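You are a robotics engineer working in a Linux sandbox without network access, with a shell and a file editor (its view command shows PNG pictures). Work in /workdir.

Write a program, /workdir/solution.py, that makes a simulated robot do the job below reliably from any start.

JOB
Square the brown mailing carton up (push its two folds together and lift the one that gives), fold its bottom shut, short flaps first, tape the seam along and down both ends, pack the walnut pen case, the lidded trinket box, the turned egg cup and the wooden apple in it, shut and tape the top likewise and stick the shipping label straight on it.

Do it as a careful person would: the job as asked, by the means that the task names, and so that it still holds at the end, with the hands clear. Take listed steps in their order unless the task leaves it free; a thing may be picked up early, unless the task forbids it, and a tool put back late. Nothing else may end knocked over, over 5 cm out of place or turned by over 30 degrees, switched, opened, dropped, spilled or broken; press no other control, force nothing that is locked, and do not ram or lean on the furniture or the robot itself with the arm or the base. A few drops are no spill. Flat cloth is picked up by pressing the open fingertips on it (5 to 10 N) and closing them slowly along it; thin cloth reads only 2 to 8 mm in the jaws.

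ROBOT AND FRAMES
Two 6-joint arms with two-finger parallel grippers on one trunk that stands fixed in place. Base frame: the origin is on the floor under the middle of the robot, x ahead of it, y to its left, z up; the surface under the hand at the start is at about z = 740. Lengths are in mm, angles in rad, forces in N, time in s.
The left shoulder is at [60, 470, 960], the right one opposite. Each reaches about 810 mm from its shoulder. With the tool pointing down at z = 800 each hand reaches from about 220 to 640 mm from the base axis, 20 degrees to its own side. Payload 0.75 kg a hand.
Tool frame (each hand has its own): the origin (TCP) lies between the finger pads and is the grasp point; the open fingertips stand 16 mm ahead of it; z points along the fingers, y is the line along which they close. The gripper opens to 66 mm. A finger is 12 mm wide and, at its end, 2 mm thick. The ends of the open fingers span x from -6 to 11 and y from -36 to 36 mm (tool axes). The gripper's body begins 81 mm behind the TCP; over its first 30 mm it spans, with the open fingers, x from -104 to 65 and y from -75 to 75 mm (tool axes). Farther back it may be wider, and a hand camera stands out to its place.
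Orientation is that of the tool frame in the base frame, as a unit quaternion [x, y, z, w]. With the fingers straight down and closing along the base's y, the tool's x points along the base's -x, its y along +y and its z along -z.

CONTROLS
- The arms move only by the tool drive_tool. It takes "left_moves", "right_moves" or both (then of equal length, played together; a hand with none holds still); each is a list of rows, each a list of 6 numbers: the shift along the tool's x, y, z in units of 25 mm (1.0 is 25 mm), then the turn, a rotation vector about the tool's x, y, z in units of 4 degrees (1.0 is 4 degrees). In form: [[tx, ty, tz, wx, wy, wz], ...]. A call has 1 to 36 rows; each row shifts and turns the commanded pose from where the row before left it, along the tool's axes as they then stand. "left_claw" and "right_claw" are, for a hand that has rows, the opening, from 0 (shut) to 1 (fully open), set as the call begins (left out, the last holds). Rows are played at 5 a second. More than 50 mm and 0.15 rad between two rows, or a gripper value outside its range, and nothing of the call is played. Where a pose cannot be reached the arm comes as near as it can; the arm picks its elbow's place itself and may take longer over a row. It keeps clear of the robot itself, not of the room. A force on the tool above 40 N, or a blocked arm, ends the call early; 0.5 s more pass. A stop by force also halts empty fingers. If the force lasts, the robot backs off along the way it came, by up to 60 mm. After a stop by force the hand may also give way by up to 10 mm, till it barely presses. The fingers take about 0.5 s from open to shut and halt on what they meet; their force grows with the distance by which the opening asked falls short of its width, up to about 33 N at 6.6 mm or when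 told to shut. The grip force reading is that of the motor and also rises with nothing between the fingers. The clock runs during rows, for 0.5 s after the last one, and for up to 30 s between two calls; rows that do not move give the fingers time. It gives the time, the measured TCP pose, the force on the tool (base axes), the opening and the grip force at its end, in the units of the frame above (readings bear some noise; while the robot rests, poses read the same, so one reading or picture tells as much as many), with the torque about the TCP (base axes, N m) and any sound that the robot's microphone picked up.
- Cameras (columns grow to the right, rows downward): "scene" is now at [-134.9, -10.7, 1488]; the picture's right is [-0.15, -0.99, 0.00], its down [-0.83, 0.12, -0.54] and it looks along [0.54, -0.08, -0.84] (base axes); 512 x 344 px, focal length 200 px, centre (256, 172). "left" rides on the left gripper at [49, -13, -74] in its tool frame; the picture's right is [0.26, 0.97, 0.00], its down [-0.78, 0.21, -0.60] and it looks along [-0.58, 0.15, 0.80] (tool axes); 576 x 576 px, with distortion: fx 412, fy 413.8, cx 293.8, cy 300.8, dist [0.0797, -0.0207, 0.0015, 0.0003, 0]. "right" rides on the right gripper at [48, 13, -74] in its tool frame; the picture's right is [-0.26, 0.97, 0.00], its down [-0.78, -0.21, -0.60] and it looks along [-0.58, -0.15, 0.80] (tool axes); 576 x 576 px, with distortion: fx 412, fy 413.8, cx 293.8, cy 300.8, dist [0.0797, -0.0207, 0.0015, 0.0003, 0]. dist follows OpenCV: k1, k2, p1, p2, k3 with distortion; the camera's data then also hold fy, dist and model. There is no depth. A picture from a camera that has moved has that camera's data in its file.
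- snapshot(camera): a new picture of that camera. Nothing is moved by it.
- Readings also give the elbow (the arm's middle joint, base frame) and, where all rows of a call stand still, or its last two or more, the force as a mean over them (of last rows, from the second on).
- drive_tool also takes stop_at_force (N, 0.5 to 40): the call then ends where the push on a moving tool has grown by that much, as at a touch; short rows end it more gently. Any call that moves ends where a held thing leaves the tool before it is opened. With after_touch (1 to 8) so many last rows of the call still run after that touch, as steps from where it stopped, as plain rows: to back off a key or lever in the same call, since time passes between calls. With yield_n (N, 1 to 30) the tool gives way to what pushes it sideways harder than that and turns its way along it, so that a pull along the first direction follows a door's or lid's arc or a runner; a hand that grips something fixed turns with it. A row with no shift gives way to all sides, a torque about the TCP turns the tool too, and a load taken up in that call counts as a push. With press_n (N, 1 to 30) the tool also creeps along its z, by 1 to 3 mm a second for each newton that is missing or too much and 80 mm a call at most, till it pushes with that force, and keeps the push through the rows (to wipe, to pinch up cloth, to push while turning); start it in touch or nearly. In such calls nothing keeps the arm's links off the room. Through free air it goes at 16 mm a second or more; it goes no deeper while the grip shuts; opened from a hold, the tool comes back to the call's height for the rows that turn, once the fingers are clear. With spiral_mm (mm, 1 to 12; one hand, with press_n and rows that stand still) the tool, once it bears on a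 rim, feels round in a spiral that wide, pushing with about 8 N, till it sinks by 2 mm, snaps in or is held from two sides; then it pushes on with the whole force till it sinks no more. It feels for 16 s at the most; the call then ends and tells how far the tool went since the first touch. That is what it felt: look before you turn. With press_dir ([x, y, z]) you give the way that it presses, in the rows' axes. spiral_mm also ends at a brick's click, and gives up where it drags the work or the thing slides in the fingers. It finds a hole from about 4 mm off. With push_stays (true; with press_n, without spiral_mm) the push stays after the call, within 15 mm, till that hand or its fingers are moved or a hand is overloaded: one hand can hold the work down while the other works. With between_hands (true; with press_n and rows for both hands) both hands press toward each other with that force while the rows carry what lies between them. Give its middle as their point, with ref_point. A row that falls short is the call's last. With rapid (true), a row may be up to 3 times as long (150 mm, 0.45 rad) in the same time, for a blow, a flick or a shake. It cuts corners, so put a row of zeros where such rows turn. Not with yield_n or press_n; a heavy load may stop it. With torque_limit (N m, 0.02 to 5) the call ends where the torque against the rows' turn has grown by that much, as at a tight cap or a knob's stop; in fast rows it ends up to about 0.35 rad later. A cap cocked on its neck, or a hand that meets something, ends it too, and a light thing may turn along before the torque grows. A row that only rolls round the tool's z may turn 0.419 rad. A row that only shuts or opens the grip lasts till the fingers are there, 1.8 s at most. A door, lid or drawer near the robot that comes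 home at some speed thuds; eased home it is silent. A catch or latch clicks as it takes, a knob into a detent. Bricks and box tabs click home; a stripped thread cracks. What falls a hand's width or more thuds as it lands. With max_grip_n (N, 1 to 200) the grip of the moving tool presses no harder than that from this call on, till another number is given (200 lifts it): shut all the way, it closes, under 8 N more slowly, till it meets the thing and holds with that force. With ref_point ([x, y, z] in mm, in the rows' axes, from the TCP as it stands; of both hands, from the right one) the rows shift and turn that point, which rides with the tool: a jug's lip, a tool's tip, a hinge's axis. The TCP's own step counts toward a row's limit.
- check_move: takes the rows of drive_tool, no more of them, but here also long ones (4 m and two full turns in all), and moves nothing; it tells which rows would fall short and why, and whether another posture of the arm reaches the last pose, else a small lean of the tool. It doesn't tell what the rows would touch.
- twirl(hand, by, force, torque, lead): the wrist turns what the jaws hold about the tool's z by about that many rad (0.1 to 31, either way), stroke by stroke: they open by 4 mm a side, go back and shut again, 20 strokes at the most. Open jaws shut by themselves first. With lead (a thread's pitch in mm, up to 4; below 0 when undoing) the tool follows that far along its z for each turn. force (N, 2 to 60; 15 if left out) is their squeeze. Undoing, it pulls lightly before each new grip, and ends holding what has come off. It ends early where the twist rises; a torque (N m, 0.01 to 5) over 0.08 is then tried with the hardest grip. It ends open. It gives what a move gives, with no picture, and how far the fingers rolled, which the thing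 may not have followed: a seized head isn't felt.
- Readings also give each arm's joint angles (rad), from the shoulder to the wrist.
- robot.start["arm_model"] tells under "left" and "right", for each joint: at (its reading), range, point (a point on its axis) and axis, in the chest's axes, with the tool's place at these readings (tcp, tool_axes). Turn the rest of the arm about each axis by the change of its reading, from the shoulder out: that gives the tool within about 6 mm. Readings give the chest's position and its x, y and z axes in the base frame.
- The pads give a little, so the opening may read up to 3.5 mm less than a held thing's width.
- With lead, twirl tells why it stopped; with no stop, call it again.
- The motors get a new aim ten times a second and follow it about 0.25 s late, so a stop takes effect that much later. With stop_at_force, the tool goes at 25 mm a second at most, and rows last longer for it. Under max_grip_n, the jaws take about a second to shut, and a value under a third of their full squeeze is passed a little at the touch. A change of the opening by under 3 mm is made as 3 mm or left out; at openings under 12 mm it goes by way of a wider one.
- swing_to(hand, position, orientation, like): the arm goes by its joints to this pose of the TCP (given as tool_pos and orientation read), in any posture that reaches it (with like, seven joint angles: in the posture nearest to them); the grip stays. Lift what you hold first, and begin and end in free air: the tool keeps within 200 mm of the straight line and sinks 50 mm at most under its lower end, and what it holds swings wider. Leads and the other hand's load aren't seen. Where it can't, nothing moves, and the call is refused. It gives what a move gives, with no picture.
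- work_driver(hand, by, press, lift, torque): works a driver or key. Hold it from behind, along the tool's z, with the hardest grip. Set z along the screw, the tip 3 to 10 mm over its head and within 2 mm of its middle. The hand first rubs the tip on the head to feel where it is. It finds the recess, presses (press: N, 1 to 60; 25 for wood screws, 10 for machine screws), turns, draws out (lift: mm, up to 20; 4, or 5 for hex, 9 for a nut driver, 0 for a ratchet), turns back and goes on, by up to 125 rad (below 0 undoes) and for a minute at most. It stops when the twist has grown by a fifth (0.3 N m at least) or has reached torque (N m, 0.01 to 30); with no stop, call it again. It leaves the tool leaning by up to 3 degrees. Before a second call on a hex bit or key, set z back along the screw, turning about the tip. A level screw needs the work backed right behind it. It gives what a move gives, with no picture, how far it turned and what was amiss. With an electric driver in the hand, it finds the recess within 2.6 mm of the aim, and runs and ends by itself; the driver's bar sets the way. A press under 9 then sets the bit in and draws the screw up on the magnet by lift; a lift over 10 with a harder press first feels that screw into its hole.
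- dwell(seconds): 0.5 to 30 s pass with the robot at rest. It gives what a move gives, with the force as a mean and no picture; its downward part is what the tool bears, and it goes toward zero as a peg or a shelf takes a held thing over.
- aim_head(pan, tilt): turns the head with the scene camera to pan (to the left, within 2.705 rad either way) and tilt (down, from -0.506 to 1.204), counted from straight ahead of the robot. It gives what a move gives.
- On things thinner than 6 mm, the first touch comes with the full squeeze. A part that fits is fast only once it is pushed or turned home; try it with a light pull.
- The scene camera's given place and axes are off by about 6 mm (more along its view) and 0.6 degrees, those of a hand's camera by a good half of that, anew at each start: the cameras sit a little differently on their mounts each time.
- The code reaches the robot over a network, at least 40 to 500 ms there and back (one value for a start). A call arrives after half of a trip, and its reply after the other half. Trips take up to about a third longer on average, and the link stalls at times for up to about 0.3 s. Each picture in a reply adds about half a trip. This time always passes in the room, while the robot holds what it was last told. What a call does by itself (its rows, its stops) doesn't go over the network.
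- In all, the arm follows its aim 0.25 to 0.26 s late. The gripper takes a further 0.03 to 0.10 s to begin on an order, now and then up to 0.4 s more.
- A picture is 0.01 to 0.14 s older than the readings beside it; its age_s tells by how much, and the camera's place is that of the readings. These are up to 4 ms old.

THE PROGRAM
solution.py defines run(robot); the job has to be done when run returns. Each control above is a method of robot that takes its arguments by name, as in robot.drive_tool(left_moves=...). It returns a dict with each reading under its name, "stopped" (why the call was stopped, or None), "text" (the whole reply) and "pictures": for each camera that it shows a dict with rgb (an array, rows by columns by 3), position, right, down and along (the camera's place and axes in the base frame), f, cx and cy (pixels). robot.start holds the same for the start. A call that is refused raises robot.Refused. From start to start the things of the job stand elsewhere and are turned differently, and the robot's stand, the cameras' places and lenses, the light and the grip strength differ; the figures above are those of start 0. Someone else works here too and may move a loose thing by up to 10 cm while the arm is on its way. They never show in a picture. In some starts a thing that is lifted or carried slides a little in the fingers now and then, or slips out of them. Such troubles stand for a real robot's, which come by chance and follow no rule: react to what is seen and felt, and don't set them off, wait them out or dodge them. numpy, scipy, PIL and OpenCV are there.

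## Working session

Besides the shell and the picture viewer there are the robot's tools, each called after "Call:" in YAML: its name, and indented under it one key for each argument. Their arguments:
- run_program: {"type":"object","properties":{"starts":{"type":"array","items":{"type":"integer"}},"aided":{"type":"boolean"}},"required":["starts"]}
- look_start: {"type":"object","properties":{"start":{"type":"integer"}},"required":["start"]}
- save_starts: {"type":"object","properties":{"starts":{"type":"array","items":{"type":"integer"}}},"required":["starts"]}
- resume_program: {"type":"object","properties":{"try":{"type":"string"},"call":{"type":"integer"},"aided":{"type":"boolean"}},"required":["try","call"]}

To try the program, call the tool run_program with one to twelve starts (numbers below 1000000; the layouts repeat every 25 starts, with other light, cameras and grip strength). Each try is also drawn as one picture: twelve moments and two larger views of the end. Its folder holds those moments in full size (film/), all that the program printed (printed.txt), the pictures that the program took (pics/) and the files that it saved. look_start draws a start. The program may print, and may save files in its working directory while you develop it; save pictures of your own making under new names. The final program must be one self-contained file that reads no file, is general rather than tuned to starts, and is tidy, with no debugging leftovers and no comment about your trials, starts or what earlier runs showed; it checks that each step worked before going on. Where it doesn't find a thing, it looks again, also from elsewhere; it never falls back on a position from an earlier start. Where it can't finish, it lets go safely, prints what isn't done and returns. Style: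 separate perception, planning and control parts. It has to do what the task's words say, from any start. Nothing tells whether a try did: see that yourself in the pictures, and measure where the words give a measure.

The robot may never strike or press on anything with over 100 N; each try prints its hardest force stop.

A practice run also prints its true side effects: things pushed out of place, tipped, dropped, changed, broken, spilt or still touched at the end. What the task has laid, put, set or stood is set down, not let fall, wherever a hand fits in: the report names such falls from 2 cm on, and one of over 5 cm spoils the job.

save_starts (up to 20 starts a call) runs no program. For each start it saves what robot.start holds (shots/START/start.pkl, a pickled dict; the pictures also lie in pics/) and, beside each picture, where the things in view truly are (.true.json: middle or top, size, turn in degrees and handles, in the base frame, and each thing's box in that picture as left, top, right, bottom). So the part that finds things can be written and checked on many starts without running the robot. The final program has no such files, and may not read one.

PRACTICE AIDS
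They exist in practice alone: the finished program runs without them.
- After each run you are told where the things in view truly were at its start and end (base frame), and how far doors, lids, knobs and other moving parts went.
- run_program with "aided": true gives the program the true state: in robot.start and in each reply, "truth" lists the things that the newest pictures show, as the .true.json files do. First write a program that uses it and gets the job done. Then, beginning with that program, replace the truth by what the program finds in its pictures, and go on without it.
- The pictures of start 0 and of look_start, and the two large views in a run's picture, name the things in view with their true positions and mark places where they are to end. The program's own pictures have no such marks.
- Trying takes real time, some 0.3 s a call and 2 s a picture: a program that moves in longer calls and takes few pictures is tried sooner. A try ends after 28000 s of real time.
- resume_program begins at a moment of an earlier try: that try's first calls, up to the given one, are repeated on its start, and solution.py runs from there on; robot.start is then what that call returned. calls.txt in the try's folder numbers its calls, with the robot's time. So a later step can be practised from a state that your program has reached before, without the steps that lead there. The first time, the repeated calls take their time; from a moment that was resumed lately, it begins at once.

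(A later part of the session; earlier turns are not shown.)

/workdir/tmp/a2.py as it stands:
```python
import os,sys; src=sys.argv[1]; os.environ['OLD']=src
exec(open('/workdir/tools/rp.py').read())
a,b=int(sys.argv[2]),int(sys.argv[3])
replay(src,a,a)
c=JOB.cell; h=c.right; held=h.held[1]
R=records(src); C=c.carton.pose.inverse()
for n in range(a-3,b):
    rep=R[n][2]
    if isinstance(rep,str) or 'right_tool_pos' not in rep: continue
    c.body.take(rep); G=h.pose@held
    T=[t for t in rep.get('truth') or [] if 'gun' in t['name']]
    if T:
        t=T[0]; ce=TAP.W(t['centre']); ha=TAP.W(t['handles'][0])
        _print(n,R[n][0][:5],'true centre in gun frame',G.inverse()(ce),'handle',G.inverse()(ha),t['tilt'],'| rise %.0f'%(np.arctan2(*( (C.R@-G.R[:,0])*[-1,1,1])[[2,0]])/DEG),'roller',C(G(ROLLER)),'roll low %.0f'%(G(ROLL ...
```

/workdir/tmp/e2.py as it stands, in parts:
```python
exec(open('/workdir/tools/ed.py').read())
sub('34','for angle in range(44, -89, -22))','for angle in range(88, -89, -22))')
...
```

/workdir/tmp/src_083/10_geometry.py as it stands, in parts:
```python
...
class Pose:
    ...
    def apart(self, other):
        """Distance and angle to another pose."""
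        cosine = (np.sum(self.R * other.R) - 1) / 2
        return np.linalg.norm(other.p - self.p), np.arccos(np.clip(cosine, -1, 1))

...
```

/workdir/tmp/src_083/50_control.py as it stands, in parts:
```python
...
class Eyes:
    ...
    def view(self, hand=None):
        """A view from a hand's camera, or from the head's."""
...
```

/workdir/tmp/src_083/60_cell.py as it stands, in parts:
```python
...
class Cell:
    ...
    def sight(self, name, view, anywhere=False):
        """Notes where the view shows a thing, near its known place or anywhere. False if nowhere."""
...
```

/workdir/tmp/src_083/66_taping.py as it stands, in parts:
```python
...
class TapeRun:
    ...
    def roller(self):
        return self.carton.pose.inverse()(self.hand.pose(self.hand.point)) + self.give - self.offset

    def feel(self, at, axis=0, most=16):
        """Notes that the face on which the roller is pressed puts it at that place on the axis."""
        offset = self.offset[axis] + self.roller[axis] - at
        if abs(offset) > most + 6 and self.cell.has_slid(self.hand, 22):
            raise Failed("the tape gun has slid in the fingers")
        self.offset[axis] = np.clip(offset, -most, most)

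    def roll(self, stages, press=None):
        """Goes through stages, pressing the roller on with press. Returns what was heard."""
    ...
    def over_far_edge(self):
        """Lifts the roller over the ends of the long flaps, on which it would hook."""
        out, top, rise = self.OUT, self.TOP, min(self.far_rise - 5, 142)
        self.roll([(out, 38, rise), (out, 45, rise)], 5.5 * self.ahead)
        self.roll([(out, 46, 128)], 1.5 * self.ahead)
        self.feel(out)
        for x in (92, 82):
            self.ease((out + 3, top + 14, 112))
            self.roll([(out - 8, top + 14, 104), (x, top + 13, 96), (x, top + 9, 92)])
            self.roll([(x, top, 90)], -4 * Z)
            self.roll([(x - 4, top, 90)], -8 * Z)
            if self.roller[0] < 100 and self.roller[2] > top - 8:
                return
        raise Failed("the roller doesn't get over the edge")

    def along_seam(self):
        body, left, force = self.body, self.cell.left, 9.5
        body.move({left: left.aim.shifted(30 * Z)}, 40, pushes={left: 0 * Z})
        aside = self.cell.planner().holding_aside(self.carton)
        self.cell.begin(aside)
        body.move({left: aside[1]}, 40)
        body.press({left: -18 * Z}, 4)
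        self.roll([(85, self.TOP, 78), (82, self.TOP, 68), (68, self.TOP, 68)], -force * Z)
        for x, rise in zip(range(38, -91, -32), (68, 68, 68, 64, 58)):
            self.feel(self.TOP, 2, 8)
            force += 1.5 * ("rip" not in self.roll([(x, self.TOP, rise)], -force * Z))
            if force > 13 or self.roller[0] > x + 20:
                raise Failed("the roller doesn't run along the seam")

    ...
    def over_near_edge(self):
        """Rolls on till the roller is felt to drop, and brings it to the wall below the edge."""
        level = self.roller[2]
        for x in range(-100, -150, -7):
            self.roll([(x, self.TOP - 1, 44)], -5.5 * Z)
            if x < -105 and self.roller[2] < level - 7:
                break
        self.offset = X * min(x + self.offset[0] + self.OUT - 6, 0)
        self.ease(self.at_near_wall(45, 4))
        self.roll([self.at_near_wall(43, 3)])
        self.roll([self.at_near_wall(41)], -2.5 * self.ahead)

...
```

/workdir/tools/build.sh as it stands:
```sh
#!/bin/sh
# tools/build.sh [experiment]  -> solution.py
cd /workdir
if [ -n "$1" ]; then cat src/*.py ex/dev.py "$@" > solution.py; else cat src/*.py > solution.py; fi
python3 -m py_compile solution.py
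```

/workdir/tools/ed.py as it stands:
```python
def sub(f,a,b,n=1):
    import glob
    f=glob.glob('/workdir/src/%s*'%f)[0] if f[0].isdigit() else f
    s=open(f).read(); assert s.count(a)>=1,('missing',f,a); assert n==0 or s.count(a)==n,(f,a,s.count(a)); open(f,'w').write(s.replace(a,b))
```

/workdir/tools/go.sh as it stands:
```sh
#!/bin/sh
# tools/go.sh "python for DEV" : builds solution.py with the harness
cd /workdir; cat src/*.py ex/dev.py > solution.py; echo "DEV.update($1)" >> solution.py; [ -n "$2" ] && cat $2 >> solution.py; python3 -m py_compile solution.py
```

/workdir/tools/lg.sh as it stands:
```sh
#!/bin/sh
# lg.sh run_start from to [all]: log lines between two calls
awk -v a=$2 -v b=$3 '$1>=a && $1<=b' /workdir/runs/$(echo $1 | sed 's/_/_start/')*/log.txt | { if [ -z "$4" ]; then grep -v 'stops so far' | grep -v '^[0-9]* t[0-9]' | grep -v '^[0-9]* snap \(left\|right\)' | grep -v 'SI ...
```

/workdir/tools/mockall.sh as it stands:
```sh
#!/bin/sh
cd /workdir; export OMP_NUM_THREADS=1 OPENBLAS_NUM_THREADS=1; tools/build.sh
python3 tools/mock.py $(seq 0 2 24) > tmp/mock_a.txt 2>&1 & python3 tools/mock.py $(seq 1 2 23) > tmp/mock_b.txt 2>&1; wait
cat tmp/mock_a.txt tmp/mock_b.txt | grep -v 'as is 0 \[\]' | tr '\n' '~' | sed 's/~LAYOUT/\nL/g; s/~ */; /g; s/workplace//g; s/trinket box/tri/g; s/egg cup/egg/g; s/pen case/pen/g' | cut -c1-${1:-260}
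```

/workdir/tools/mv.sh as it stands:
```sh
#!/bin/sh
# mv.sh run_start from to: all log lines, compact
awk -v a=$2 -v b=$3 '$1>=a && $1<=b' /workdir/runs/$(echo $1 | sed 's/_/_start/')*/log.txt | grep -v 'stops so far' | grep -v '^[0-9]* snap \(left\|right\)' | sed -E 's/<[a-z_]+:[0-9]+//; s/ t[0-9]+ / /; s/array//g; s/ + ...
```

```bash
cd /workdir && W=220 tools/lg.sh 083_110 905 960 'WAY\|HELD\|STOP\|PRINT\|TEXT'; tools/mv.sh 083_110 935 960 | cut -c1-220; python3 tmp/a2.py 83_110 946 955
```

```text
909 WAY hold the flaps down room 60 cost 0 left
944 WAY tape the seam room 17 cost 36 right
949 HELD (([-2.5, 0. , 10.3]), ([ 0., -14., 0.])) 0.5s
949 WAY tape the seam room 12 cost 40 right
951 STOP stopped in row 7 (left hand): the force on the tool passed its limit at 40 N (the readings are from after the stop); the commanded pose is now the measured one
951 PRINT Trouble with the step 'tape the top': a move was stopped (stopped in row 7 (left hand): the force on the tool passed its limit at 40 N (the readings are from after the stop); the commanded pose is now the measu
951 PRINT failed at call 951
954 HELD (([50.7, 0. , 1.3]), ([0. , 0.5, 0. ])) 7.5s
935 SIGHT tape gun right True [443 -494] 20 err [0 2] -1 age 0 0s
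936 begin:2137| r [414 -548 877] lag [2 0 -0] F [3 -2 -1] gap 49
937 close_in:2268| r [408 -533 812] lag [2 -0 0] F [1 0 1] gap 49
938 settle:2048| r [414 -533 813] lag [-2 -0 0] F [-2 0 1] gap 49
939 settle:2048| r [409 -533 813] lag [2 -0 -0] F [3 0 -1] gap 49
940 settle:2048| r [412 -533 813] lag [-0 0 -0] F [-3 1 1] gap 49
941 SIGHT tape gun right False [443 -494] 20 0s
941 GONE False
942 arrive:2054| r [408 -527 769] lag [0 -0 -0] F [0 0 1] gap 49
943 claw:2060| r [408 -527 768] lag [0 0 0] F [0 0 6] gap 23
944 take_gun:2383| r [413 -546 881] lag [-0 1 -0] F [0 -1 -7] gap 21
944 WAY tape the seam room 17 cost 36 right
945 begin:2137| r [537 -252 958] lag [0 0 4] F [2 -1 -3] gap 21
946 settle:2048| r [537 -251 962] lag [0 -0 0] F [1 0 -6] gap 21
947 snap scene btf=90 bw=90 ftf=90 ltf=90 lw=90 rtf=90
947 TRACK __init__:2833 [383 -80 792] yaw -47 lean 90 [90 90 90 90] err [-1 -0 0] spread 1 yaw 1 0s
948 snap scene btf=90 bw=90 ftf=90 ltf=90 lw=90 rtf=90
949 HELD (([-2, 0 , 10]), ([0, -14, 0])) 0s
949 WAY tape the seam room 12 cost 40 right
950 up_far_wall:2888| l [332 -27 861] lag [1 0 0] F [-2 3 14] push [-0 -0 -16] gap 34
951 STOP stopped in row 7 (left hand): the force on the tool passed its limit at 40 N (the readings are from after the stop); the commanded pose is now the measured one
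951 roll:2877| r [495 -174 796] lag [0 0 0] F [4 -2 -3] gap 34
951 PRINT Trouble with the step 'tape the top': a move was stopped (stopped in row 7 (left hand): the force on the tool passed its limit at 40 N (the readings are from after the stop); the c
951 at attempt:3176 > <lambda>:3093 > tape:3150 > lay:2965 > up_far_wall:2890 > roll:2877 > move:1999 > follow:1963
951 PRINT failed at call 951
952 release:2410| r [560 -287 939] lag [1 -6 -5] F [3 0 -7] gap 21
953 snap scene btf=90 bw=90 ftf=90 ltf=90 lw=90 rbf=90 rtf=90 rw=90
954 HELD (([50, 0 , 1]), ([0 , 0, 0])) 7s
955 lay_gun:2390| r [346 -540 910] lag [-2 -6 -5] F [1 0 -3] gap 17
956 settle:2048| r [344 -546 907] lag [-0 -0 -2] F [-2 2 -2] gap 17
957 settle:2048| r [343 -547 906] lag [-0 -0 -1] F [2 -2 -5] gap 17
958 settle:2048| r [342 -548 905] lag [0 0 -1] F [0 0 -1] gap 16
959 settle:2048| r [343 -546 903] lag [0 -0 0] F [-2 1 0] gap 16
960 snap scene btf=87 bw=90 ftf=87 ltf=90 lw=90 rbf=90 rtf=90 rw=90
ended at call 946
943 drive true centre in gun frame [ 0.5  2.2 26.9] handle [-93.5 -14.3  29.1] 0 | rise 0 roller [ 449.5 -122.3  -28.7] roll low -22 None F [ 0.2 -0.5  5.6]
944 drive true centre in gun frame [ 2.8 -0.6 19.5] handle [-88.8 -16.   40. ] 63 | rise 20 roller [ 495.3 -173.5   17.2] roll low 90 None F [ 0.4 -1.2 -7.2]
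945 drive true centre in gun frame [ 3.3  0.6 19.4] handle [-87.7 -15.   41.6] 102 | rise 110 roller [134.6  -2.2   4.3] roll low 80 None F [ 1.7 -0.6 -2.8]
946 drive true centre in gun frame [ 3.6  1.  18.8] handle [-87.7 -13.8  41.8] 103 | rise 110 roller [135.2  -0.4   7.7] roll low 85 None F [ 0.9  0.  -6.3]
950 drive true centre in gun frame [ 3.6  0.6 19.6] handle [-87.6 -14.8  41.4] 103 | rise 110 roller [135.8   0.8   9.3] roll low 86 None F [ 1.5  0.1 -6.9]
951 drive true centre in gun frame [53.1  6.1 16.4] handle [-37.8  -8.6  40.7] 98 | rise 124 roller [146.4 -25.3   7.8] roll low 59 None F [ 4.2 -2.5 -3.1]
952 drive true centre in gun frame [52.2  4.4 16.8] handle [-38.1 -15.9  39.8] 99 | rise 123 roller [143.3 -22.4  11.1] roll low 65 None F [ 2.7  0.  -7.2]
```

```bash
cd /workdir && cat src/70_job.py; cat src/50_control.py
```

```text
# ======================================================================================
# The job: its steps
# ======================================================================================


class Job:
    def __init__(self, robot):
        self.cell, self.whole_strips = Cell(robot), {"bottom": 0, "top": 0}

    def steps(self):
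        cell = self.cell
        return [("look round", self.look_round),
                ("make room", self.make_room),
                ("square the carton up", self.square_up),
                ("stand it bottom up", lambda: stand_up(cell)),
                ("fold the bottom shut", lambda: fold_flaps(cell)),
                ("tape the bottom", lambda: self.tape("bottom")),
                ("tip the carton over", lambda: tip_over(cell)),
                ("stand it upright", lambda: stand_up(cell)),
                ("spread the flaps", lambda: spread_flaps(cell)),
                *[(f"pack the {name}", lambda name=name: pack(cell, name)) for name in ITEMS],
                ("raise the flaps", lambda: raise_flaps(cell)),
                ("fold the top shut", lambda: fold_flaps(cell)),
                ("tape the top", lambda: self.tape("top")),
                ("take the label", lambda: take_label(cell)),
                ("stick it on", lambda: stick_label(cell)),
                ("press it down", lambda: smooth_label(cell))]

    def look_round(self):
        cell = self.cell
        cell.calibrate()
        cell.seek(LAID_OUT)
        cell.fixtures = STAND + [backdrop(cell.things)]
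        cell.gun_home = cell.gun_place = cell.things["tape gun"]

    def make_room(self):
        """Puts aside what stands in the way, slides the carton to where both hands reach it, and
        gathers the items at the right hand, so that the carton won't stand between them and it."""
        cell, unfetched, stuck = self.cell, list(ITEMS), ["label"]
        for _ in range(10):
            track_lean(cell)
            cell.seek(LAID_OUT)
            places, room, loose = plan_workplace(cell.left.arm, cell.right.arm, cell.fixtures, cell.table, cell.things,
                                                 cell.carton.place, stuck)
            loose += [name for name in ITEMS if name not in loose + stuck
                      and (intrudes(gun_room(cell), name, cell.things[name]) or cell.carton.covers(cell.things[name].p))]
            left_over = clear(cell, room, loose)
            stuck += left_over
            for place in () if left_over else places:
                slide(cell, place)
            if not places and not loose:
                far = [name for name in unfetched if not cell.planner(ITEMS).packs_from(name, cell.things[name])
                       or (cell.things[name].p[1] > BESIDE and any(spot.p[1] < BESIDE - 10 for _, spot in good_spots(cell, name, room)[:1]))]
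                if not far:
                    return
                unfetched.remove(far[0])
                fetch(cell, far[0], lambda: good_spots(cell, far[0], room), ALL_GRIPS)
        raise Failed("the table doesn't come clear")

    def square_up(self):
        """Opens the flat carton out and folds it so far over that it springs back to square."""
        cell = self.cell
        lean, fold_to = track_lean(cell), 142
        for _ in range(3):
            if lean < 85:
                if lean < 50 and not self.attempt("reach the folds", lambda: cell.planner().squaring(cell.carton.place, lean)):
                    self.make_room()
                open_out(cell)
                overfold(cell, fold_to)
                lean = track_lean(cell)
                fold_to = min(fold_to + (91 - lean) * (lean > 60), 158)
        if abs(lean - 90) > 10:
            raise Failed("the carton doesn't come square")

    def tape(self, side):
        cell = self.cell
        if not cell.right.push.any():
            cell.seek(["tape gun"])
        hold_shut(cell)
        take_gun(cell)
        self.whole_strips[side] += TapeRun(cell).lay()
        cell.park(cell.left)
        lay_gun(cell, cell.gun_home if side == "top" else cell.gun_place)
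        check_tape(cell)
        if not self.whole_strips[side]:
            raise Failed("the tape has torn")

    def recover(self):
        """Lets go of everything and takes the hands out of the way. False if they don't come free."""
        cell = self.cell
        for hand in (cell.right, cell.left):
            for act in (lambda: release(cell, hand), lambda: cell.park(hand), lambda: cell.body.swing(hand, hand.q)):
                for _ in range(2):
                    if self.attempt("let go", act):
                        break
        return all(hand.held is None or hand.held[0] == "peeled label" for hand in (cell.left, cell.right))

    def give_up(self):
        """Lets go of the label too."""
        for hand in (self.cell.left, self.cell.right):
            if hand.held and hand.held[0] == "peeled label":
                hand.held = None
                self.recover()

    def attempt(self, what, act):
        try:
            act()
            return True
        except Exception as trouble:    # whatever it is, the hands have to be brought to safety
            print(f"Trouble with the step '{what}': {trouble}.")
            return False

    def do(self, what, step):
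        """Tries a step up to eight times. False if it can't be done."""
        for _ in range(8):
            if self.attempt(what, step):
                return True
            if not self.recover():
                break
        return False


def run(robot):
    job = Job(robot)
    steps = job.steps()
    for index, (what, step) in enumerate(steps):
        if not job.do(what, step):
            job.give_up()
            print("Not done: " + ", ".join(what for what, _ in steps[index:]) + ".")
            return
    print("The carton is packed, taped and labelled.")
# ======================================================================================
# Control
# ======================================================================================

MOST_GIVE = 6.6 * DEG    # with a joint much farther from its command, the robot takes the arm for blocked


class Hand:
    """What one arm has been told, and what it has read."""

    def __init__(self, name):
        self.name, self.arm = name, Arm(name)
        self.motor = self.read = self.force = self.gap = None
        self.sent = None             # the commanded pose, as the robot counts it
        self.goal = None             # the joint angles wanted, as motor readings
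        self.sense = np.zeros(6)     # the way each joint moved last
        self.trim = np.zeros(6)      # correction learnt at the present goal
        self.bias = np.zeros(6)      # the part of such corrections that holds everywhere
        self.push = np.zeros(3)      # force that the tool is to exert
        self.point = np.zeros(3)     # where on the tool it does so
        self.load = 0.0              # how much of the tape gun's weight (N) it bears
        self.held = None             # the name of the thing that it holds, and its pose on the tool

    @property
    def q(self):
        return self.goal + self.arm.offsets

    @property
    def aim(self):
        return self.arm.tool(self.q)

    @property
    def pose(self):
        return self.arm.tool(self.motor + self.arm.offsets)

    @property
    def carried(self):
        return THINGS[self.held[0]].blocks_at(self.held[1]) if self.held else []

    def balls(self, carried=()):
        return arm_balls(self.arm, self.motor + self.arm.offsets, hand_balls(self.gap, carried))

    def restart(self):
        """Takes the measured pose for the commanded one, as the robot does after a stop."""
        self.sent, self.goal = self.read, self.motor.copy()
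        self.sense, self.trim, self.push = np.zeros(6), self.bias, np.zeros(3)

    @property
    def lag(self):
        return self.aim(self.point) - self.pose(self.point)

    def retreat(self, by, rise=0):
        """The pose that far back along the fingers and higher by rise, or as nearly so as the arm reaches."""
        poses = (self.aim.backed(back * by).shifted(up * by * Z)
                 for back, up in ((1, rise / by), (1, 0), (0.7, 0), (0.4, 0.4), (0, 0.7), (0.4, 0), (0, 0.3)))
        return next((pose for pose in poses if self.arm.spare(self.arm.joints(pose, self.q)) > 0), self.aim)

    def lean_in(self, sideways, upright, press=None):
        """Adds the push that makes up for the tool's lag, up to the given forces. Along press,
        if that is given, the push is just that."""
        free = np.eye(3) if press is None else np.eye(3) - np.outer(unit(press), unit(press))
        values, ways = np.linalg.eigh(self.arm.stiffness(self.q, self.aim(self.point)))
        stiffness = ways * np.minimum(values, 0.8) @ ways.T
        push = free @ (self.push + 0.8 * stiffness @ free @ self.lag)
        push[:2] *= min(1, sideways / (np.linalg.norm(push[:2]) + 1e-9))
        push[2] = np.clip(push[2], -upright, upright)
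        self.push = push if press is None else push + press

    def row(self, q, push=None):
        """The row that leads to true joint angles q, ahead of friction, push and load."""
        goal = q - self.arm.offsets
        step = goal - self.goal
        self.sense = np.clip(self.sense + step / (0.15 * DEG), -1, 1)
        self.trim = self.bias + (self.trim - self.bias) * np.exp(-np.abs(step) / (6 * DEG))
        self.goal, tool = goal, self.arm.tool(q)
        if push is not None:
            self.push = np.array(push, float)
        torques = self.arm.torques(q, self.push, tool(self.point))
        if self.load:
            torques += self.arm.torques(q, self.load * Z, tool(self.held[1](GUN_CENTRE)))
        ahead, give = self.trim - self.arm.friction_lag(q, self.sense), torques / JOINT_STIFFNESS
        share = np.min((MOST_GIVE - ahead * np.sign(give)) / np.maximum(np.abs(give), 1e-6))
        command = goal + ahead + min(share, 1) * give
        target = self.arm.tool(np.clip(command, *(JOINT_RANGE + [0.01, -0.01]).T))
        distance, angle = self.sent.apart(target)
        target = self.sent.toward(target, min(1, 49 / max(distance, 1e-6), 0.147 / max(angle, 1e-6)))
        change, self.sent = self.sent.inverse() @ target, target
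        return [*map(float, change.p / 25), *map(float, turn_vector(change.R) / (4 * DEG))]


class Body:
    """Moves the arms along true poses. Raises Failed where the robot stops them."""

    def __init__(self, robot):
        self.robot, self.sounds = robot, ""
        self.hands = {name: Hand(name) for name in HANDS}
        self.left, self.right = self.hands["left"], self.hands["right"]
        self.take(robot.start)
        for hand in self.hands.values():
            hand.restart()

    def take(self, reply):
        self.reply = reply
        self.sounds += reply.get("heard") or ""
        for name, hand in self.hands.items():
            hand.read = Pose(reply[f"{name}_tool_pos"],
                             Rotation.from_quat(reply[f"{name}_orientation"]).as_matrix())
            rough = np.delete(np.array(reply[f"{name}_joint angles"], float), 2)
            fine = hand.arm.joints(hand.read, rough)
            agree = fine is not None and np.max(np.abs(fine - rough)) < 0.008
            hand.motor = fine if agree else rough
            hand.force = np.array(reply[f"{name}_force"], float)
            hand.gap = reply[f"{name}_finger_gap"]

    def follow(self, paths, claws=None, pushes=None, **options):
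        """Plays joint paths ({hand: one set of angles a row}) together. pushes gives, for a
        hand, the force to exert at each row."""
        count = max(len(path) for path in paths.values())
        for first in range(0, count, 36):
            call = dict(options)
            for hand, path in paths.items():
                force = (pushes or {}).get(hand, [None])
                call[f"{hand.name}_moves"] = [
                    hand.row(path[min(k, len(path) - 1)], force[min(k, len(force) - 1)])
                    for k in range(first, min(first + 36, count))]
                if claws and hand in claws:
                    call[f"{hand.name}_claw"] = float(np.clip(claws[hand] / FULL_GAP, 0, 1))
            self.take(self.robot.drive_tool(**call))
            if self.reply["stopped"] or "out of reach" in self.reply["text"]:
                for hand in paths:
                    hand.restart()
                raise Failed(f"a move was stopped ({self.reply['stopped'] or 'out of reach'})")

    def travel(self, hand, corners, speed=170.0, gap=None):
        """Goes through sets of joint angles. Rows can't lead through a straight wrist, so that
        stretch is made by the joints."""
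        legs = [[corners[0]]]
        for a, b in zip(corners, corners[1:]):
            if a[4] * b[4] < 0:
                before, after = np.clip((a[4] + np.sign(a[4]) * np.array([-0.2, 0.2])) / (a[4] - b[4]), 0, 1)
                legs[-1].append(a + (b - a) * before)
                legs.append([a + (b - a) * after])
            legs[-1].append(b)
        for leg in legs:
            if leg is not legs[0]:
                self.swing(hand, leg[0])
            self.follow({hand: joint_path(hand.arm, leg, speed)}, None if gap is None else {hand: gap})

    def swing(self, hand, q):
        goal = q - hand.arm.offsets
        target = hand.arm.tool(goal)
        self.take(self.robot.swing_to(
            hand=hand.name, position=target.p.tolist(), like=np.insert(goal, 2, 0.0).tolist(),
            orientation=Rotation.from_matrix(target.R).as_quat().tolist()))
        sense = np.sign(goal - hand.goal)
        hand.restart()
        if self.reply["stopped"] or np.max(np.abs(hand.motor - goal)) > 0.2:
            raise Failed(f"the {hand.name} arm did not swing through")
        hand.sent, hand.goal, hand.sense = target, goal, sense

    def move(self, goals, speed=120.0, pushes=None, rows=1, **options):
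        """Moves hands straight to poses ({hand: pose, or a list of poses}), together."""
        ways = {hand: [hand.aim] + (way if isinstance(way, list) else [way])
                for hand, way in goals.items()}
        paths = straight_paths({hand: (hand.arm, hand.q, way) for hand, way in ways.items()}, speed, rows)
        ramps = {hand: np.linspace(hand.push, force, len(paths[hand]) + 1)[1:]
                 for hand, force in (pushes or {}).items()}
        self.follow(paths, pushes=ramps, **options)

    def press(self, pushes, rows=3):
        """Changes the forces that hands exert ({hand: force}) where they stand."""
        self.move({hand: hand.aim for hand in pushes}, pushes=pushes, rows=rows)

    def bear_down(self, hand, force):
        """Presses down with a hand that nearly touches, till it reads that much more force."""
        free = hand.force[2]
        for _ in range(7):
            missing = force - (hand.force[2] - free)
            if missing < 0.25 * force:
                return
            self.press({hand: hand.push - missing * Z})
        raise Failed("the fingers find nothing to press on")

    def trace(self, goals, step=9.0, most=(12, 12), extra=1, gaps=None, press=None, astray=np.inf):
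        """As move, but step by step, pushing as hard as it takes to stay on the way, within
        most (sideways and upright, N), and with the force press if that is given. extra more
        steps are spent at the end. gaps gives a hand's openings along the way. It gives up where
        a hand lags by more than astray."""
        ways = {hand: (hand.arm, hand.q, [hand.aim] + (way if isinstance(way, list) else [way]))
                for hand, way in goals.items()}
        paths = straight_paths(ways, step / (2 * ROW_TIME), spin=0.06)
        count = len(next(iter(paths.values())))
        for k in range(0, count + 2 * extra, 2):
            for hand in goals:
                hand.lean_in(*most, press)
            claws = {hand: np.interp((k + 2) / count, np.linspace(0, 1, len(each)), each)
                     for hand, each in (gaps or {}).items()}
            self.follow({hand: path[k:k + 2] or path[-1:] for hand, path in paths.items()}, claws)
            if any(np.linalg.norm(hand.lag * [0.6, 0.6, 1]) > astray for hand in goals):
                raise Failed("a hand is held up")

    def settle(self, *hands, within=1.2):
        """Corrects the command until the free-moving hands read where they should be."""
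        for attempt in range(4):
            if any(attempt > 1 and np.linalg.norm(hand.lag) > 9 or np.linalg.norm(hand.force) > 28 for hand in hands):
                raise Failed("a hand is held up")
            off = [hand for hand in hands if np.any(np.array(hand.pose.apart(hand.aim))
                                                    > [within, 0.6 * within * DEG])]
            if not off:
                break
            for hand in off:
                miss = hand.goal - hand.motor
                clear = np.abs(miss) > 0.08 * DEG
                gain = np.where(miss * hand.sense < 0, 0.4, 0.8) * clear    # less where a joint turns back
                hand.sense = np.where(clear, np.sign(miss), hand.sense)
                hand.trim = np.clip(hand.trim + gain * miss, -3 * DEG, 3 * DEG)
            self.follow({hand: [hand.q] for hand in off})
        for hand in hands:
            hand.bias = np.clip(0.8 * hand.bias + 0.2 * hand.trim, -1.5 * DEG, 1.5 * DEG)

    def arrive(self, hand, pose, speed):
        """Moves a hand the last stretch to pose, on which its fingers are to meet nothing."""
        self.move({hand: pose}, speed)
        if hand.lag @ pose.R[:, 2] > 8:
            raise Failed("the fingers have met something")
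        self.settle(hand)

    def claw(self, gap, *hands):
        self.follow({hand: [hand.q] * 4 for hand in hands}, dict.fromkeys(hands, gap))

    def wait(self, seconds):
        self.take(self.robot.dwell(seconds=seconds))

    def aim_head(self, pan, tilt):
        self.take(self.robot.aim_head(pan=pan, tilt=tilt))


class Eyes:
    """Takes pictures, corrected for what is known of each camera, with the robot masked out."""

    def __init__(self, body):
        self.body, self.gains, self.head_error = body, {}, Pose()

    def view(self, hand=None):
        """A view from a hand's camera, or from the head's."""
        name = hand.name if hand else "scene"
        picture = self.body.robot.snapshot(camera=name)["pictures"][name]
        view = View(picture, hand and hand.name, hand and hand.motor.copy(), self.gains.get(name, 1.0))
        if hand:
            motor = hand.arm.joints(view.pose @ CAMERA_MOUNT[name].inverse(), hand.motor)
            if motor is not None and np.max(np.abs(motor - hand.motor)) < 0.03:
                view.motor = motor
            view.pose = camera_pose(hand.arm, view.motor)
            view.hide_fingers(view.pose @ hand.arm.mount.inverse(), hand.gap)
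        else:
            view.pose = view.pose @ self.head_error
        for other in self.body.hands.values():
            if other is not hand:
                view.hide(other.balls())
        return view
```

```bash
cd /workdir && cat > tmp/e1.py <<'E'
exec(open('/workdir/tools/ed.py').read())
sub('66','self.roller[2] > top - 8:','self.roller[2] > top - 12:')
sub('66','''        self.roll([(85, self.TOP, 78), (82, self.TOP, 68), (68, self.TOP, 68)], -force * Z)
        for x, rise in zip(range(38, -91, -32), (68, 68, 68, 64, 58)):
            self.feel(self.TOP, 2, 8)
''','''        for x, rise in ((85, 78), (82, 68), (68, 68)):
            self.feel(self.TOP, 2, 11)
            self.roll([(x, self.TOP, rise)], -force * Z)
        for x, rise in zip(range(38, -91, -32), (68, 68, 68, 64, 58)):
            self.offset[0] /= 2    # it was felt with the gun turned far from this
            self.feel(self.TOP, 2, 11)
''')
sub('66','level = self.roller[2]\n','level = max(self.roller[2], self.TOP - 3)\n')
E
python3 tmp/e1.py && grep -n "def along_seam" -A22 src/66_taping.py; for s in 100 101 102 103 105 106 108 109 110 111 114 119; do echo $s; python3 tools/roll.py 083_$s 0 3000 | grep -A1 'over_near' | grep -v '^--' | awk '{printf "%s:%s/%s ", substr($2,1,1),$3,$5} END{print ""}' | cut -c1-260; done
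```

```text
98:    def along_seam(self):
99-        body, left, force = self.body, self.cell.left, 9.5
100-        body.move({left: left.aim.shifted(30 * Z)}, 40, pushes={left: 0 * Z})
101-        aside = self.cell.planner().holding_aside(self.carton)
102-        self.cell.begin(aside)
103-        body.move({left: aside[1]}, 40)
104-        body.press({left: -18 * Z}, 4)
105-        for x, rise in ((85, 78), (82, 68), (68, 68)):
106-            self.feel(self.TOP, 2, 11)
107-            self.roll([(x, self.TOP, rise)], -force * Z)
108-        for x, rise in zip(range(38, -91, -32), (68, 68, 68, 64, 58)):
109-            self.offset[0] /= 2    # it was felt with the gun turned far from this
110-            self.feel(self.TOP, 2, 11)
111-            force += 1.5 * ("rip" not in self.roll([(x, self.TOP, rise)], -force * Z))
112-            if force > 13 or self.roller[0] > x + 20:
113-                raise Failed("the roller doesn't run along the seam")
114-
115-    def at_near_wall(self, z, off=0):
116-        return -self.OUT - off, z, near_wall_rise(self.near_rise, z)
117-
118-    def over_near_edge(self):
119-        """Rolls on till the roller is felt to drop, and brings it to the wall below the edge."""
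120-        level = max(self.roller[2], self.TOP - 3)
100

101

102

103

105

106

108

109

110

111

114

119
```

```bash
cd /workdir && W=200 tools/lg.sh 083_101 600 660 'WAY\|HELD\|STOP\|PRINT\|TEXT\|SIGHT\|GONE'; cat src/60_cell.py
```

```text
607 SIGHT pen case None True [ 627.6 -117.7] -114 err [ 5.5 19.3] 3.5 age 0 0.2s
607 SIGHT trinket box None True [ 597.5 -438.6] 15 err [-2.1 0.3] 0.0 age 0 0.0s
607 SIGHT egg cup None True [ 635.9 -377.9] 45 err [-2.5 1. ] 0.0 age 0 0.0s
607 SIGHT apple None True [ 361.1 -609.5] 60 err [ 0.2 -2. ] 0.0 age 0 0.0s
609 SIGHT pen case right True [ 622.9 -136.4] -118 err [0.8 0.5] 0.1 age 0 0.2s
611 SIGHT pen case None True [ 628.8 -117.4] -114 err [ 6.8 19.5] 4.0 age 0 0.2s
613 SIGHT pen case right True [ 621. -138.3] -119 err [-1. -1.3] -0.7 age 0 0.2s
615 SIGHT pen case None True [ 627.9 -117.8] -114 err [ 5.9 19.1] 3.5 age 0 0.2s
617 SIGHT pen case right True [ 623.2 -136.4] -118 err [1.1 0.5] 0.1 age 0 0.2s
619 SIGHT pen case None True [ 628.3 -117.6] -114 err [ 6.2 19.4] 3.6 age 0 0.2s
621 SIGHT pen case right True [ 621.1 -138.3] -118 err [-1. -1.4] -0.4 age 0 0.2s
623 SIGHT pen case None True [ 627.2 -118.2] -114 err [ 5.2 18.7] 3.5 age 0 0.2s
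625 SIGHT pen case right True [ 622.8 -136.4] -118 err [0.7 0.6] 0.1 age 0 0.2s
627 SIGHT pen case None False [ 622.8 -136.4] -118 0.2s
628 SIGHT pen case None False [ 622.8 -136.4] -118 0.5s
630 SIGHT pen case right True [ 621.5 -136.4] 62 err [-0.5 0.6] -0.6 age 0 0.5s
633 SIGHT pen case right True [ 624.1 -136.6] 65 err [2.1 0.4] 2.5 age 0 0.2s
633 PRINT Trouble with the step 'pack the pen case': the pen case isn't where it seems to be.
633 PRINT failed at call 633
643 SIGHT pen case None False [ 624.1 -136.6] 65 0.2s
643 SIGHT trinket box None True [ 597.6 -438.7] 15 err [-2. 0.3] 0.0 age 0 0.0s
643 SIGHT egg cup None True [ 636.2 -377.9] 45 err [-2.3 1.1] 0.0 age 0 0.0s
643 SIGHT apple None True [ 361. -609.4] 60 err [ 0.1 -2. ] 0.0 age 0 0.0s
644 SIGHT pen case None False [ 624.1 -136.6] 65 0.5s
646 SIGHT pen case right True [ 621.5 -136.3] 62 err [-0.6 0.6] -0.4 age 0 0.5s
650 SIGHT pen case right True [ 623.1 -136.4] 62 err [1.1 0.6] 0.1 age 0 0.0s
654 SIGHT pen case right True [ 624. -136.2] 62 err [1.9 0.7] 0.4 age 0 0.0s
# ======================================================================================
# The job: keeping track of the scene and getting about in it
# ======================================================================================


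class Cell:
    """The robot, and what it knows of the table and the things on it."""

    def __init__(self, robot):
        self.body = Body(robot)
        self.eyes = Eyes(self.body)
        self.left, self.right = self.body.left, self.body.right
        self.fixtures, self.table = STAND + [UNSEEN], None
        self.gun_home = self.gun_place = None    # where the tape gun lay at first, and where it is kept
        self.things, self.packed = {}, {}        # poses on the table, and in the carton's frame
        self.fallen = set()                      # the items that have slipped out of the fingers
        self.carton = self.label = None          # label: its pose once it is on the carton

    def planner(self, without=()):
        return Planner(self.left.arm, self.right.arm, self.fixtures + blocks_of(self.things, without))

    def carton_blocks(self, carton=None):
        """The carton's blocks, and those of what is in it."""
        carton = carton or self.carton
        if carton is None:
            return []
        return carton.blocks() + [part.placed(carton.pose) for part in blocks_of(self.packed)]

    # ---- getting about

    def other(self, hand):
        return self.left if hand is self.right else self.right

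    def go(self, hand, q, gap=None):
        """Takes a hand to joint angles q, clear of everything, and opens it to gap."""
        room = Room([TABLE_TOP] + self.fixtures + blocks_of(self.things) + self.carton_blocks(),
                    self.other(hand).balls(self.other(hand).carried))
        balls = hand_balls(hand.gap if gap is None else gap, hand.carried)
        self.body.travel(hand, plan_route(hand.arm, balls, hand.q, q, room, hand.held), gap=gap)

    def begin(self, way):
        """Takes a hand to the start of its way, and returns that hand."""
        hand = self.body.hands[way.arm.name]
        self.go(hand, way.start, None if hand.held else way.gap)
        self.body.settle(hand, within=3)
        return hand

    def alone(self, way):
        """As begin, with the other hand out of the way."""
        self.park(self.other(self.body.hands[way.arm.name]))
        return self.begin(way)

    def free_hands(self):
        return [hand for hand in (self.left, self.right) if not hand.held and not hand.push.any()]

    def parked(self):
        return [hand for hand in (self.left, self.right) if np.abs(hand.q - PARKED[hand.name]).max() < 0.2]

    def park(self, *hands):
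        """Takes the given hands, or both, out of the way, unless they hold or press something."""
        for hand in hands or (self.left, self.right):
            if hand in self.free_hands() and hand not in self.parked():
                self.go(hand, PARKED[hand.name])
                if hand.gap < 45:
                    self.body.claw(FULL_GAP, hand)

    # ---- seeing

    def calibrate(self):
        """Finds the flat carton and measures the cameras and the arms against it."""
        body, eyes, arms = self.body, self.eyes, {name: hand.arm for name, hand in self.body.hands.items()}
        body.follow({hand: joint_path(hand.arm, [hand.q, PARKED[name]]) for name, hand in body.hands.items()},
                    dict.fromkeys(body.hands.values(), FULL_GAP))
        for pan, tilt in ((-0.25, 0.9), (-0.6, 0.9), (0.2, 0.9)):
            body.aim_head(pan, tilt)
            flat = find_on_table(eyes.view(), {"card": list(FLAT_BOXES)}, np.pi, facing=-SQUARE)
            if flat:
                break
        else:
            raise Failed("the flat carton isn't to be seen")
        outlines, fingertips = [], []
        for name, hand in body.hands.items():
            views, hand.arm.errors = [], np.zeros(12)
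            for q in in_turn(hand.q, calibration_postures(hand.arm, flat(FLAT_MIDDLE))):
                self.go(hand, q)
                views.append(eyes.view(hand))
            self.park(hand)
            eyes.gains[name] = colour_gains(views, flat)
            for view in views:
                view.balance(eyes.gains[name])
            outlines += filter(None, [lock_on(view, flat(FLAT_BOXES)) for view in views])
            fingertips.append(Fingertips(views))
        if min(sum(outline.view.hand == name for outline in outlines) for name in HANDS) < 4:
            raise Failed("the hands' cameras don't show the flat carton well")
        flat, misses = calibrate(arms, outlines, fingertips, flat)
        if max(misses[:len(outlines)]) > 2.5:
            raise Failed("the pictures of the flat carton don't agree")
        body.aim_head(-0.25, 0.9)
        eyes.head_error = Pose()
        head = eyes.view()
        eyes.gains["scene"] = colour_gains([head], flat)
        head.balance(eyes.gains["scene"])
        eyes.head_error = head_error(head, flat)
        self.carton, self.table = lying_carton(flat, FLAT_LEAN), find_table(head)

    def solids(self, without=()):
        """What may hide a thing or be taken for it: the carton and the other things."""
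        carton = [] if self.carton is None or "carton" in without else list(self.carton.boxes())
        held = {hand.held[0]: hand.pose @ hand.held[1] for hand in (self.left, self.right) if hand.held}
        return carton + [points for name, pose in {**self.things, **held}.items() if name not in without
                         for solids in placed_looks(THINGS[name].looks, pose).values() for points in solids]

    def sight(self, name, view, anywhere=False):
        """Notes where the view shows a thing, near its known place or anywhere. False if nowhere."""
        thing, guess = THINGS[name], None if anywhere else self.things[name]
        pose = find_on_table(view, thing.looks, thing.symmetry, guess and on_table(*guess.p[:2], guess.yaw), self.solids([name]))
        if not pose and name in self.fallen:
            pose = find_on_card(view, thing, guess, self.solids([name, "carton"]))
            pose = pose if pose and self.carton.covers(pose.p) else None
        if pose:
            self.things[name] = pose
        return bool(pose)

    def look_at(self, hands, target, distance, directions):
        """A view of target from the camera of one of the hands, or None if none gets there."""
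        way = self.planner().viewing([hand.arm for hand in hands], target, distance, directions, self.carton_blocks())
        busy = [hand for hand in (self.left, self.right) if hand not in self.free_hands()]
        if way and all(ball_gap(way.balls[0], hand.balls(hand.carried)) > 25 for hand in busy):
            return self.eyes.view(self.alone(way))
        return None

    def seek(self, names):
        """Finds things with the head's camera, and failing that with those of the hands."""
        head = self.eyes.view()
        missing = [name for name in list(names) if not (name in self.things and self.sight(name, head))]
        if missing:
            self.park()
            head = self.eyes.view()
            missing = [name for name in missing if not self.sight(name, head, True)]
        known = [self.things[name].p + step for name in missing if name in self.things
                 for step in 90 * np.array([0 * X, Y, -Y, -X, X])]
        for spot in known + [on_table(x, y).p for x in (600, 440, 300) for y in (100, -80, -260, -440, -620)]:
            if missing and cv2.pointPolygonTest(self.table, tuple(spot[:2]), True) > -60:
                directions = [Z + 0.3 * unit((spot - self.carton.pose.p) * [1, 1, 0]), Z, Z - 0.4 * X, Z - X]
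                view = self.look_at(self.free_hands(), spot, 380, directions)
                missing = [name for name in missing if not (view and self.sight(name, view, True))]
        if missing:
            raise Failed(f"the {missing[0]} isn't to be seen")

    def approach(self, name, plan):
        """Takes a hand to the start of the first of the ways that plan() gives for a thing, and
        plans anew by what its camera shows there, or on the way. Returns the hand and the ways, or None."""
        sure = False
        for attempt in range(6):
            ways = plan()
            if not ways:
                return None
            first, before = ways[0], self.things[name]
            if not sure and (attempt % 2 or not faces(first, before(THINGS[name].skin))):
                directions = [Z + k * unit(first.arm.shoulder - before.p) for k in (0.5, 1, 2, 4)]
                first = self.planner().viewing([first.arm], before.p, 270, directions, self.carton_blocks()) or first
            hand = self.alone(first)
            if sure:
                return hand, ways
            sure = self.sight(name, self.eyes.view(hand)) and self.things[name].apart(before)[0] < 18
            if not sure:
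                self.park(hand)
                self.seek([name])
        raise Failed(f"the {name} isn't where it seems to be")

    def close_in(self, hand, name, pose, near):
        """Brings a hand's fingers round a thing. From near before it, it looks whether that is still there,
        and follows it if it is a little off."""
        before = self.things[name]
        self.body.move({hand: pose.backed(near)})
        self.body.settle(hand)
        view = self.eyes.view(hand)
        if (np.any(np.array(self.things[name].apart(before)) > [14, 7 * DEG]) if self.sight(name, view)
                else is_gone(view, placed_looks(THINGS[name].looks, before))):
            raise Failed(f"the {name} has been moved")
        shift = (self.things[name].p - before.p) * [1, 1, 0]
        if np.linalg.norm(shift) > 6:
            pose = pose.shifted(shift)
            self.body.move({hand: pose.backed(near)}, 60)
        self.body.arrive(hand, pose, 45)

    def has_slid(self, hand, by):
        """Whether what a hand holds is seen to have shifted by that much anywhere; that is noted."""
        name, before = hand.held
        views = [self.eyes.view(each) for each in (None, self.other(hand))]
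        now = fit_held(views, THINGS[name].looks, hand.pose, before, self.solids([name])) or before
        slid = np.abs(now(THINGS[name].skin) - before(THINGS[name].skin)).max() > by
        if slid:
            hand.held = name, now
        return slid

    def track(self, *hands, flaps=(), slack=16.0, shapes=()):
        """Notes where the head, the parked hands and the given ones see the carton, and the angles of the given
        flaps. It is looked for within slack of where it should be, then farther off and in other shapes."""
        views = [self.eyes.view(hand) for hand in (None, *hands, *self.parked())]
        others = self.solids(["carton"])
        carton = fit_carton(views, self.carton, others, flaps, slack)
        if carton is None:
            guess = find_carton(views[0], [self.carton, *shapes], others)
            carton = guess and fit_carton(views, guess, others, flaps, slack)
        if carton is None:
            raise Failed("the carton isn't as it should be")
        self.carton = carton
        return carton
```

```bash
cd /workdir && cat > tmp/e2.py <<'E'
exec(open('/workdir/tools/ed.py').read())
sub('60','''            sure = self.sight(name, self.eyes.view(hand)) and self.things[name].apart(before)[0] < 18
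            if not sure:
''','''            seen = self.sight(name, self.eyes.view(hand))
            sure = seen and self.things[name].apart(before)[0] < 18
            if not seen or not (sure or attempt):
''')
E
python3 tmp/e2.py; time tools/mockall.sh 130
```

```text
LAYOUT 0;  [(428, -185, -87)] ['tri', 'apple', 'pen', 'egg'] 9s; items []; OK calls 631 pics 134 t 1171 cpu 21
L 2;  [(420, -61, -96), (390, -140, -96)] ['apple', 'egg'] 7s; rake (28, 35, -55); rake (28, 35, -55); items []; OK calls 671 pics
L 4;  as is 0 ['tri', 'apple', 'egg'] 1s; rake (21, 35, -55); rake (21, 35, -55); items []; OK calls 640 pics 144 t 1208 cpu 16
L 6;  as is 0 ['tri', 'apple', 'egg'] 1s; items []; OK calls 633 pics 149 t 1207 cpu 18
L 8;  [(389, -164, -83), (390, -110, -83)] ['tri', 'apple', 'pen', 'egg'] 3s; items []; OK calls 635 pics 137 t 1162 cpu 14
L 10;  [(390, -110, -80)] ['tri', 'apple'] 1s; HIT right apple 0 arrive:2054<close_in:2279; items []; OK calls 637 pics 156 t 1177
L 12;  [(416, -96, -87)] ['apple', 'egg'] 1s; rake (23, 35, -40); rake (23, 35, -40); items []; OK calls 658 pics 161 t 1229 cpu 1
L 14;  as is 0 ['tri', 'apple', 'egg'] 1s; rake (34, 35, -40); rake (34, 35, -40); items []; OK calls 630 pics 144 t 1180 cpu 16
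L 16;  [(397, -251, -80)] ['tri', 'apple', 'pen', 'egg'] 3s; items []; OK calls 626 pics 134 t 1157 cpu 15
L 18;  [(364, -152, -98), (378, -140, -98)] ['tri', 'apple', 'pen', 'egg'] 4s; items [('app', 580, -170)]; OK calls 660 pics 153 t
L 20;  as is 0 ['tri', 'apple', 'pen', 'egg'] 1s; items []; OK calls 616 pics 131 t 1150 cpu 13
L 22;  [(390, -215, -89)] ['tape gun', 'tri', 'apple', 'pen', 'egg'] 5s; items []; OK calls 649 pics 136 t 1240 cpu 26
L 24;  as is 0 ['tri', 'apple', 'egg'] 1s; items []; OK calls 619 pics 139 t 1167 cpu 14
L 1;  [(409, -176, -87)] ['tri', 'apple', 'pen', 'egg'] 7s; items []; OK calls 651 pics 150 t 1212 cpu 26
L 3;  [(370, -106, -80), (390, -140, -80)] ['tape gun', 'apple', 'egg'] 9s; rake (26, 25, -25); rake (26, 25, -25); items []; OK c
L 5;  [(393, -197, -82)] ['tri', 'apple', 'pen'] 4s; items []; OK calls 641 pics 148 t 1198 cpu 22
L 7;  [(385, -261, -84), (390, -200, -84)] ['tri', 'apple', 'pen', 'egg'] 8s; items []; OK calls 641 pics 137 t 1197 cpu 20
L 9;  [(390, -170, -95)] ['tri', 'apple', 'egg'] 5s; items []; OK calls 626 pics 142 t 1171 cpu 19
L 11;  [(417, -290, -80), (402, -200, -80)] ['tri', 'apple', 'pen', 'egg'] 7s; items []; OK calls 639 pics 137 t 1188 cpu 19
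L 13;  [(402, -140, -94)] ['tri', 'apple', 'egg'] 3s; rake (6, 52, -55); rake (6, 52, -55); items []; OK calls 643 pics 147 t 1206
L 15;  [(382, -118, -90)] ['tri', 'apple', 'pen', 'egg'] 5s; items []; OK calls 638 pics 144 t 1185 cpu 21
L 17;  as is 0 ['tri', 'apple', 'pen'] 1s; items []; OK calls 615 pics 139 t 1136 cpu 14
L 19;  [(414, -200, -82)] ['tri', 'egg'] 1s; rake (26, 45, -55); rake (26, 45, -55); items []; OK calls 673 pics 161 t 1265 cpu 23
L 21;  as is 0 ['tri', 'apple', 'egg'] 1s; rake (24, 35, -55); rake (24, 35, -55); items []; OK calls 632 pics 144 t 1173 cpu 15
L 23;  [(392, -139, -91), (402, -110, -91)] ['apple', 'pen', 'egg'] 4s; items []; OK calls 636 pics 145 t 1180 cpu 17; 
real	4m6.870s
user	8m1.744s
sys	0m5.335s
```

View /workdir/runs/083_start106/film.png

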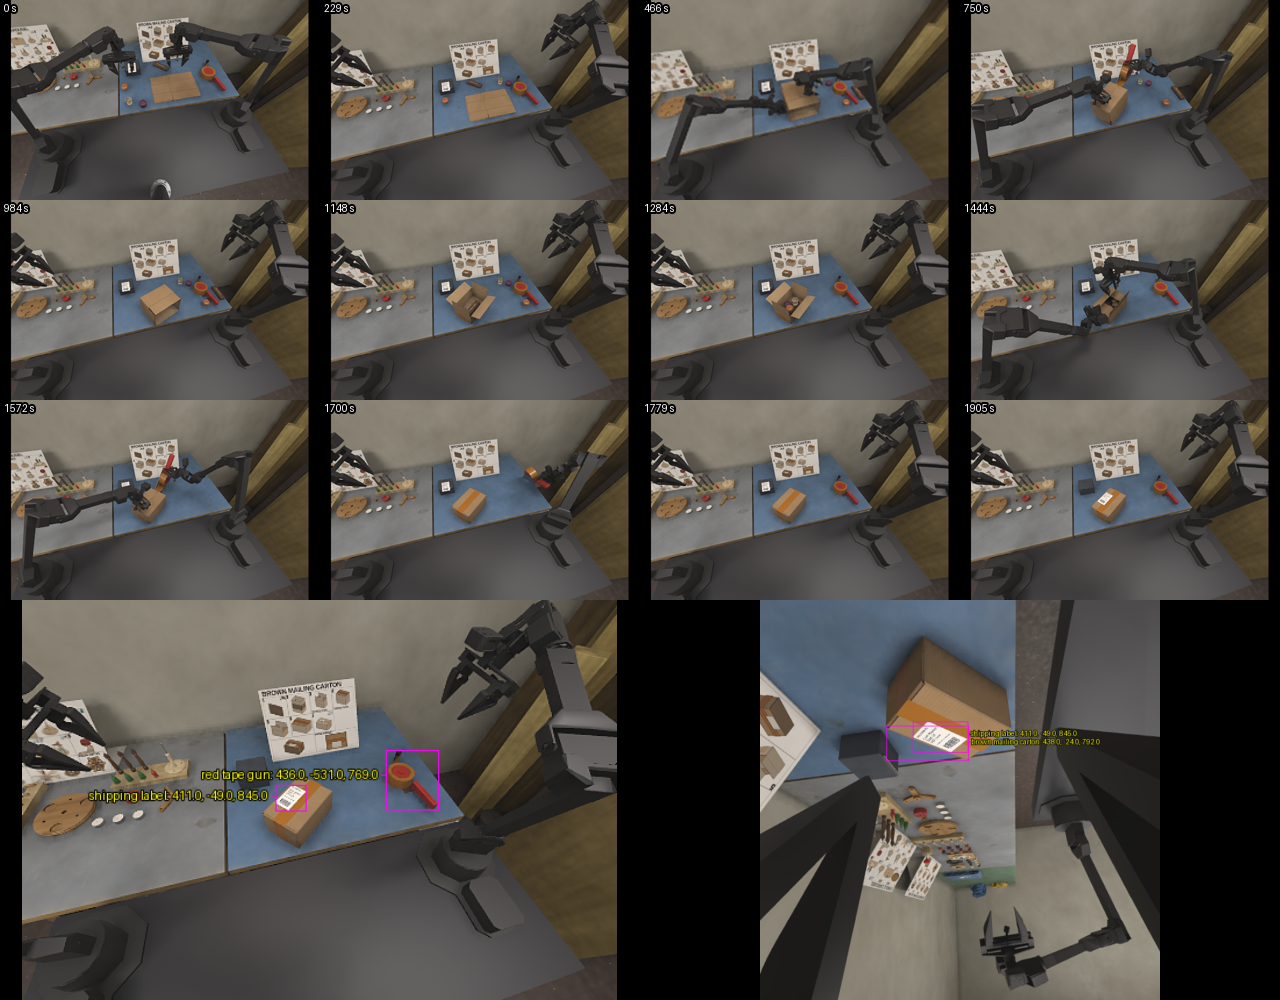

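```bash
cd /workdir && cp -r src tmp/src_084 && tools/go.sh "tries=12"
```

```text
(no output)
```

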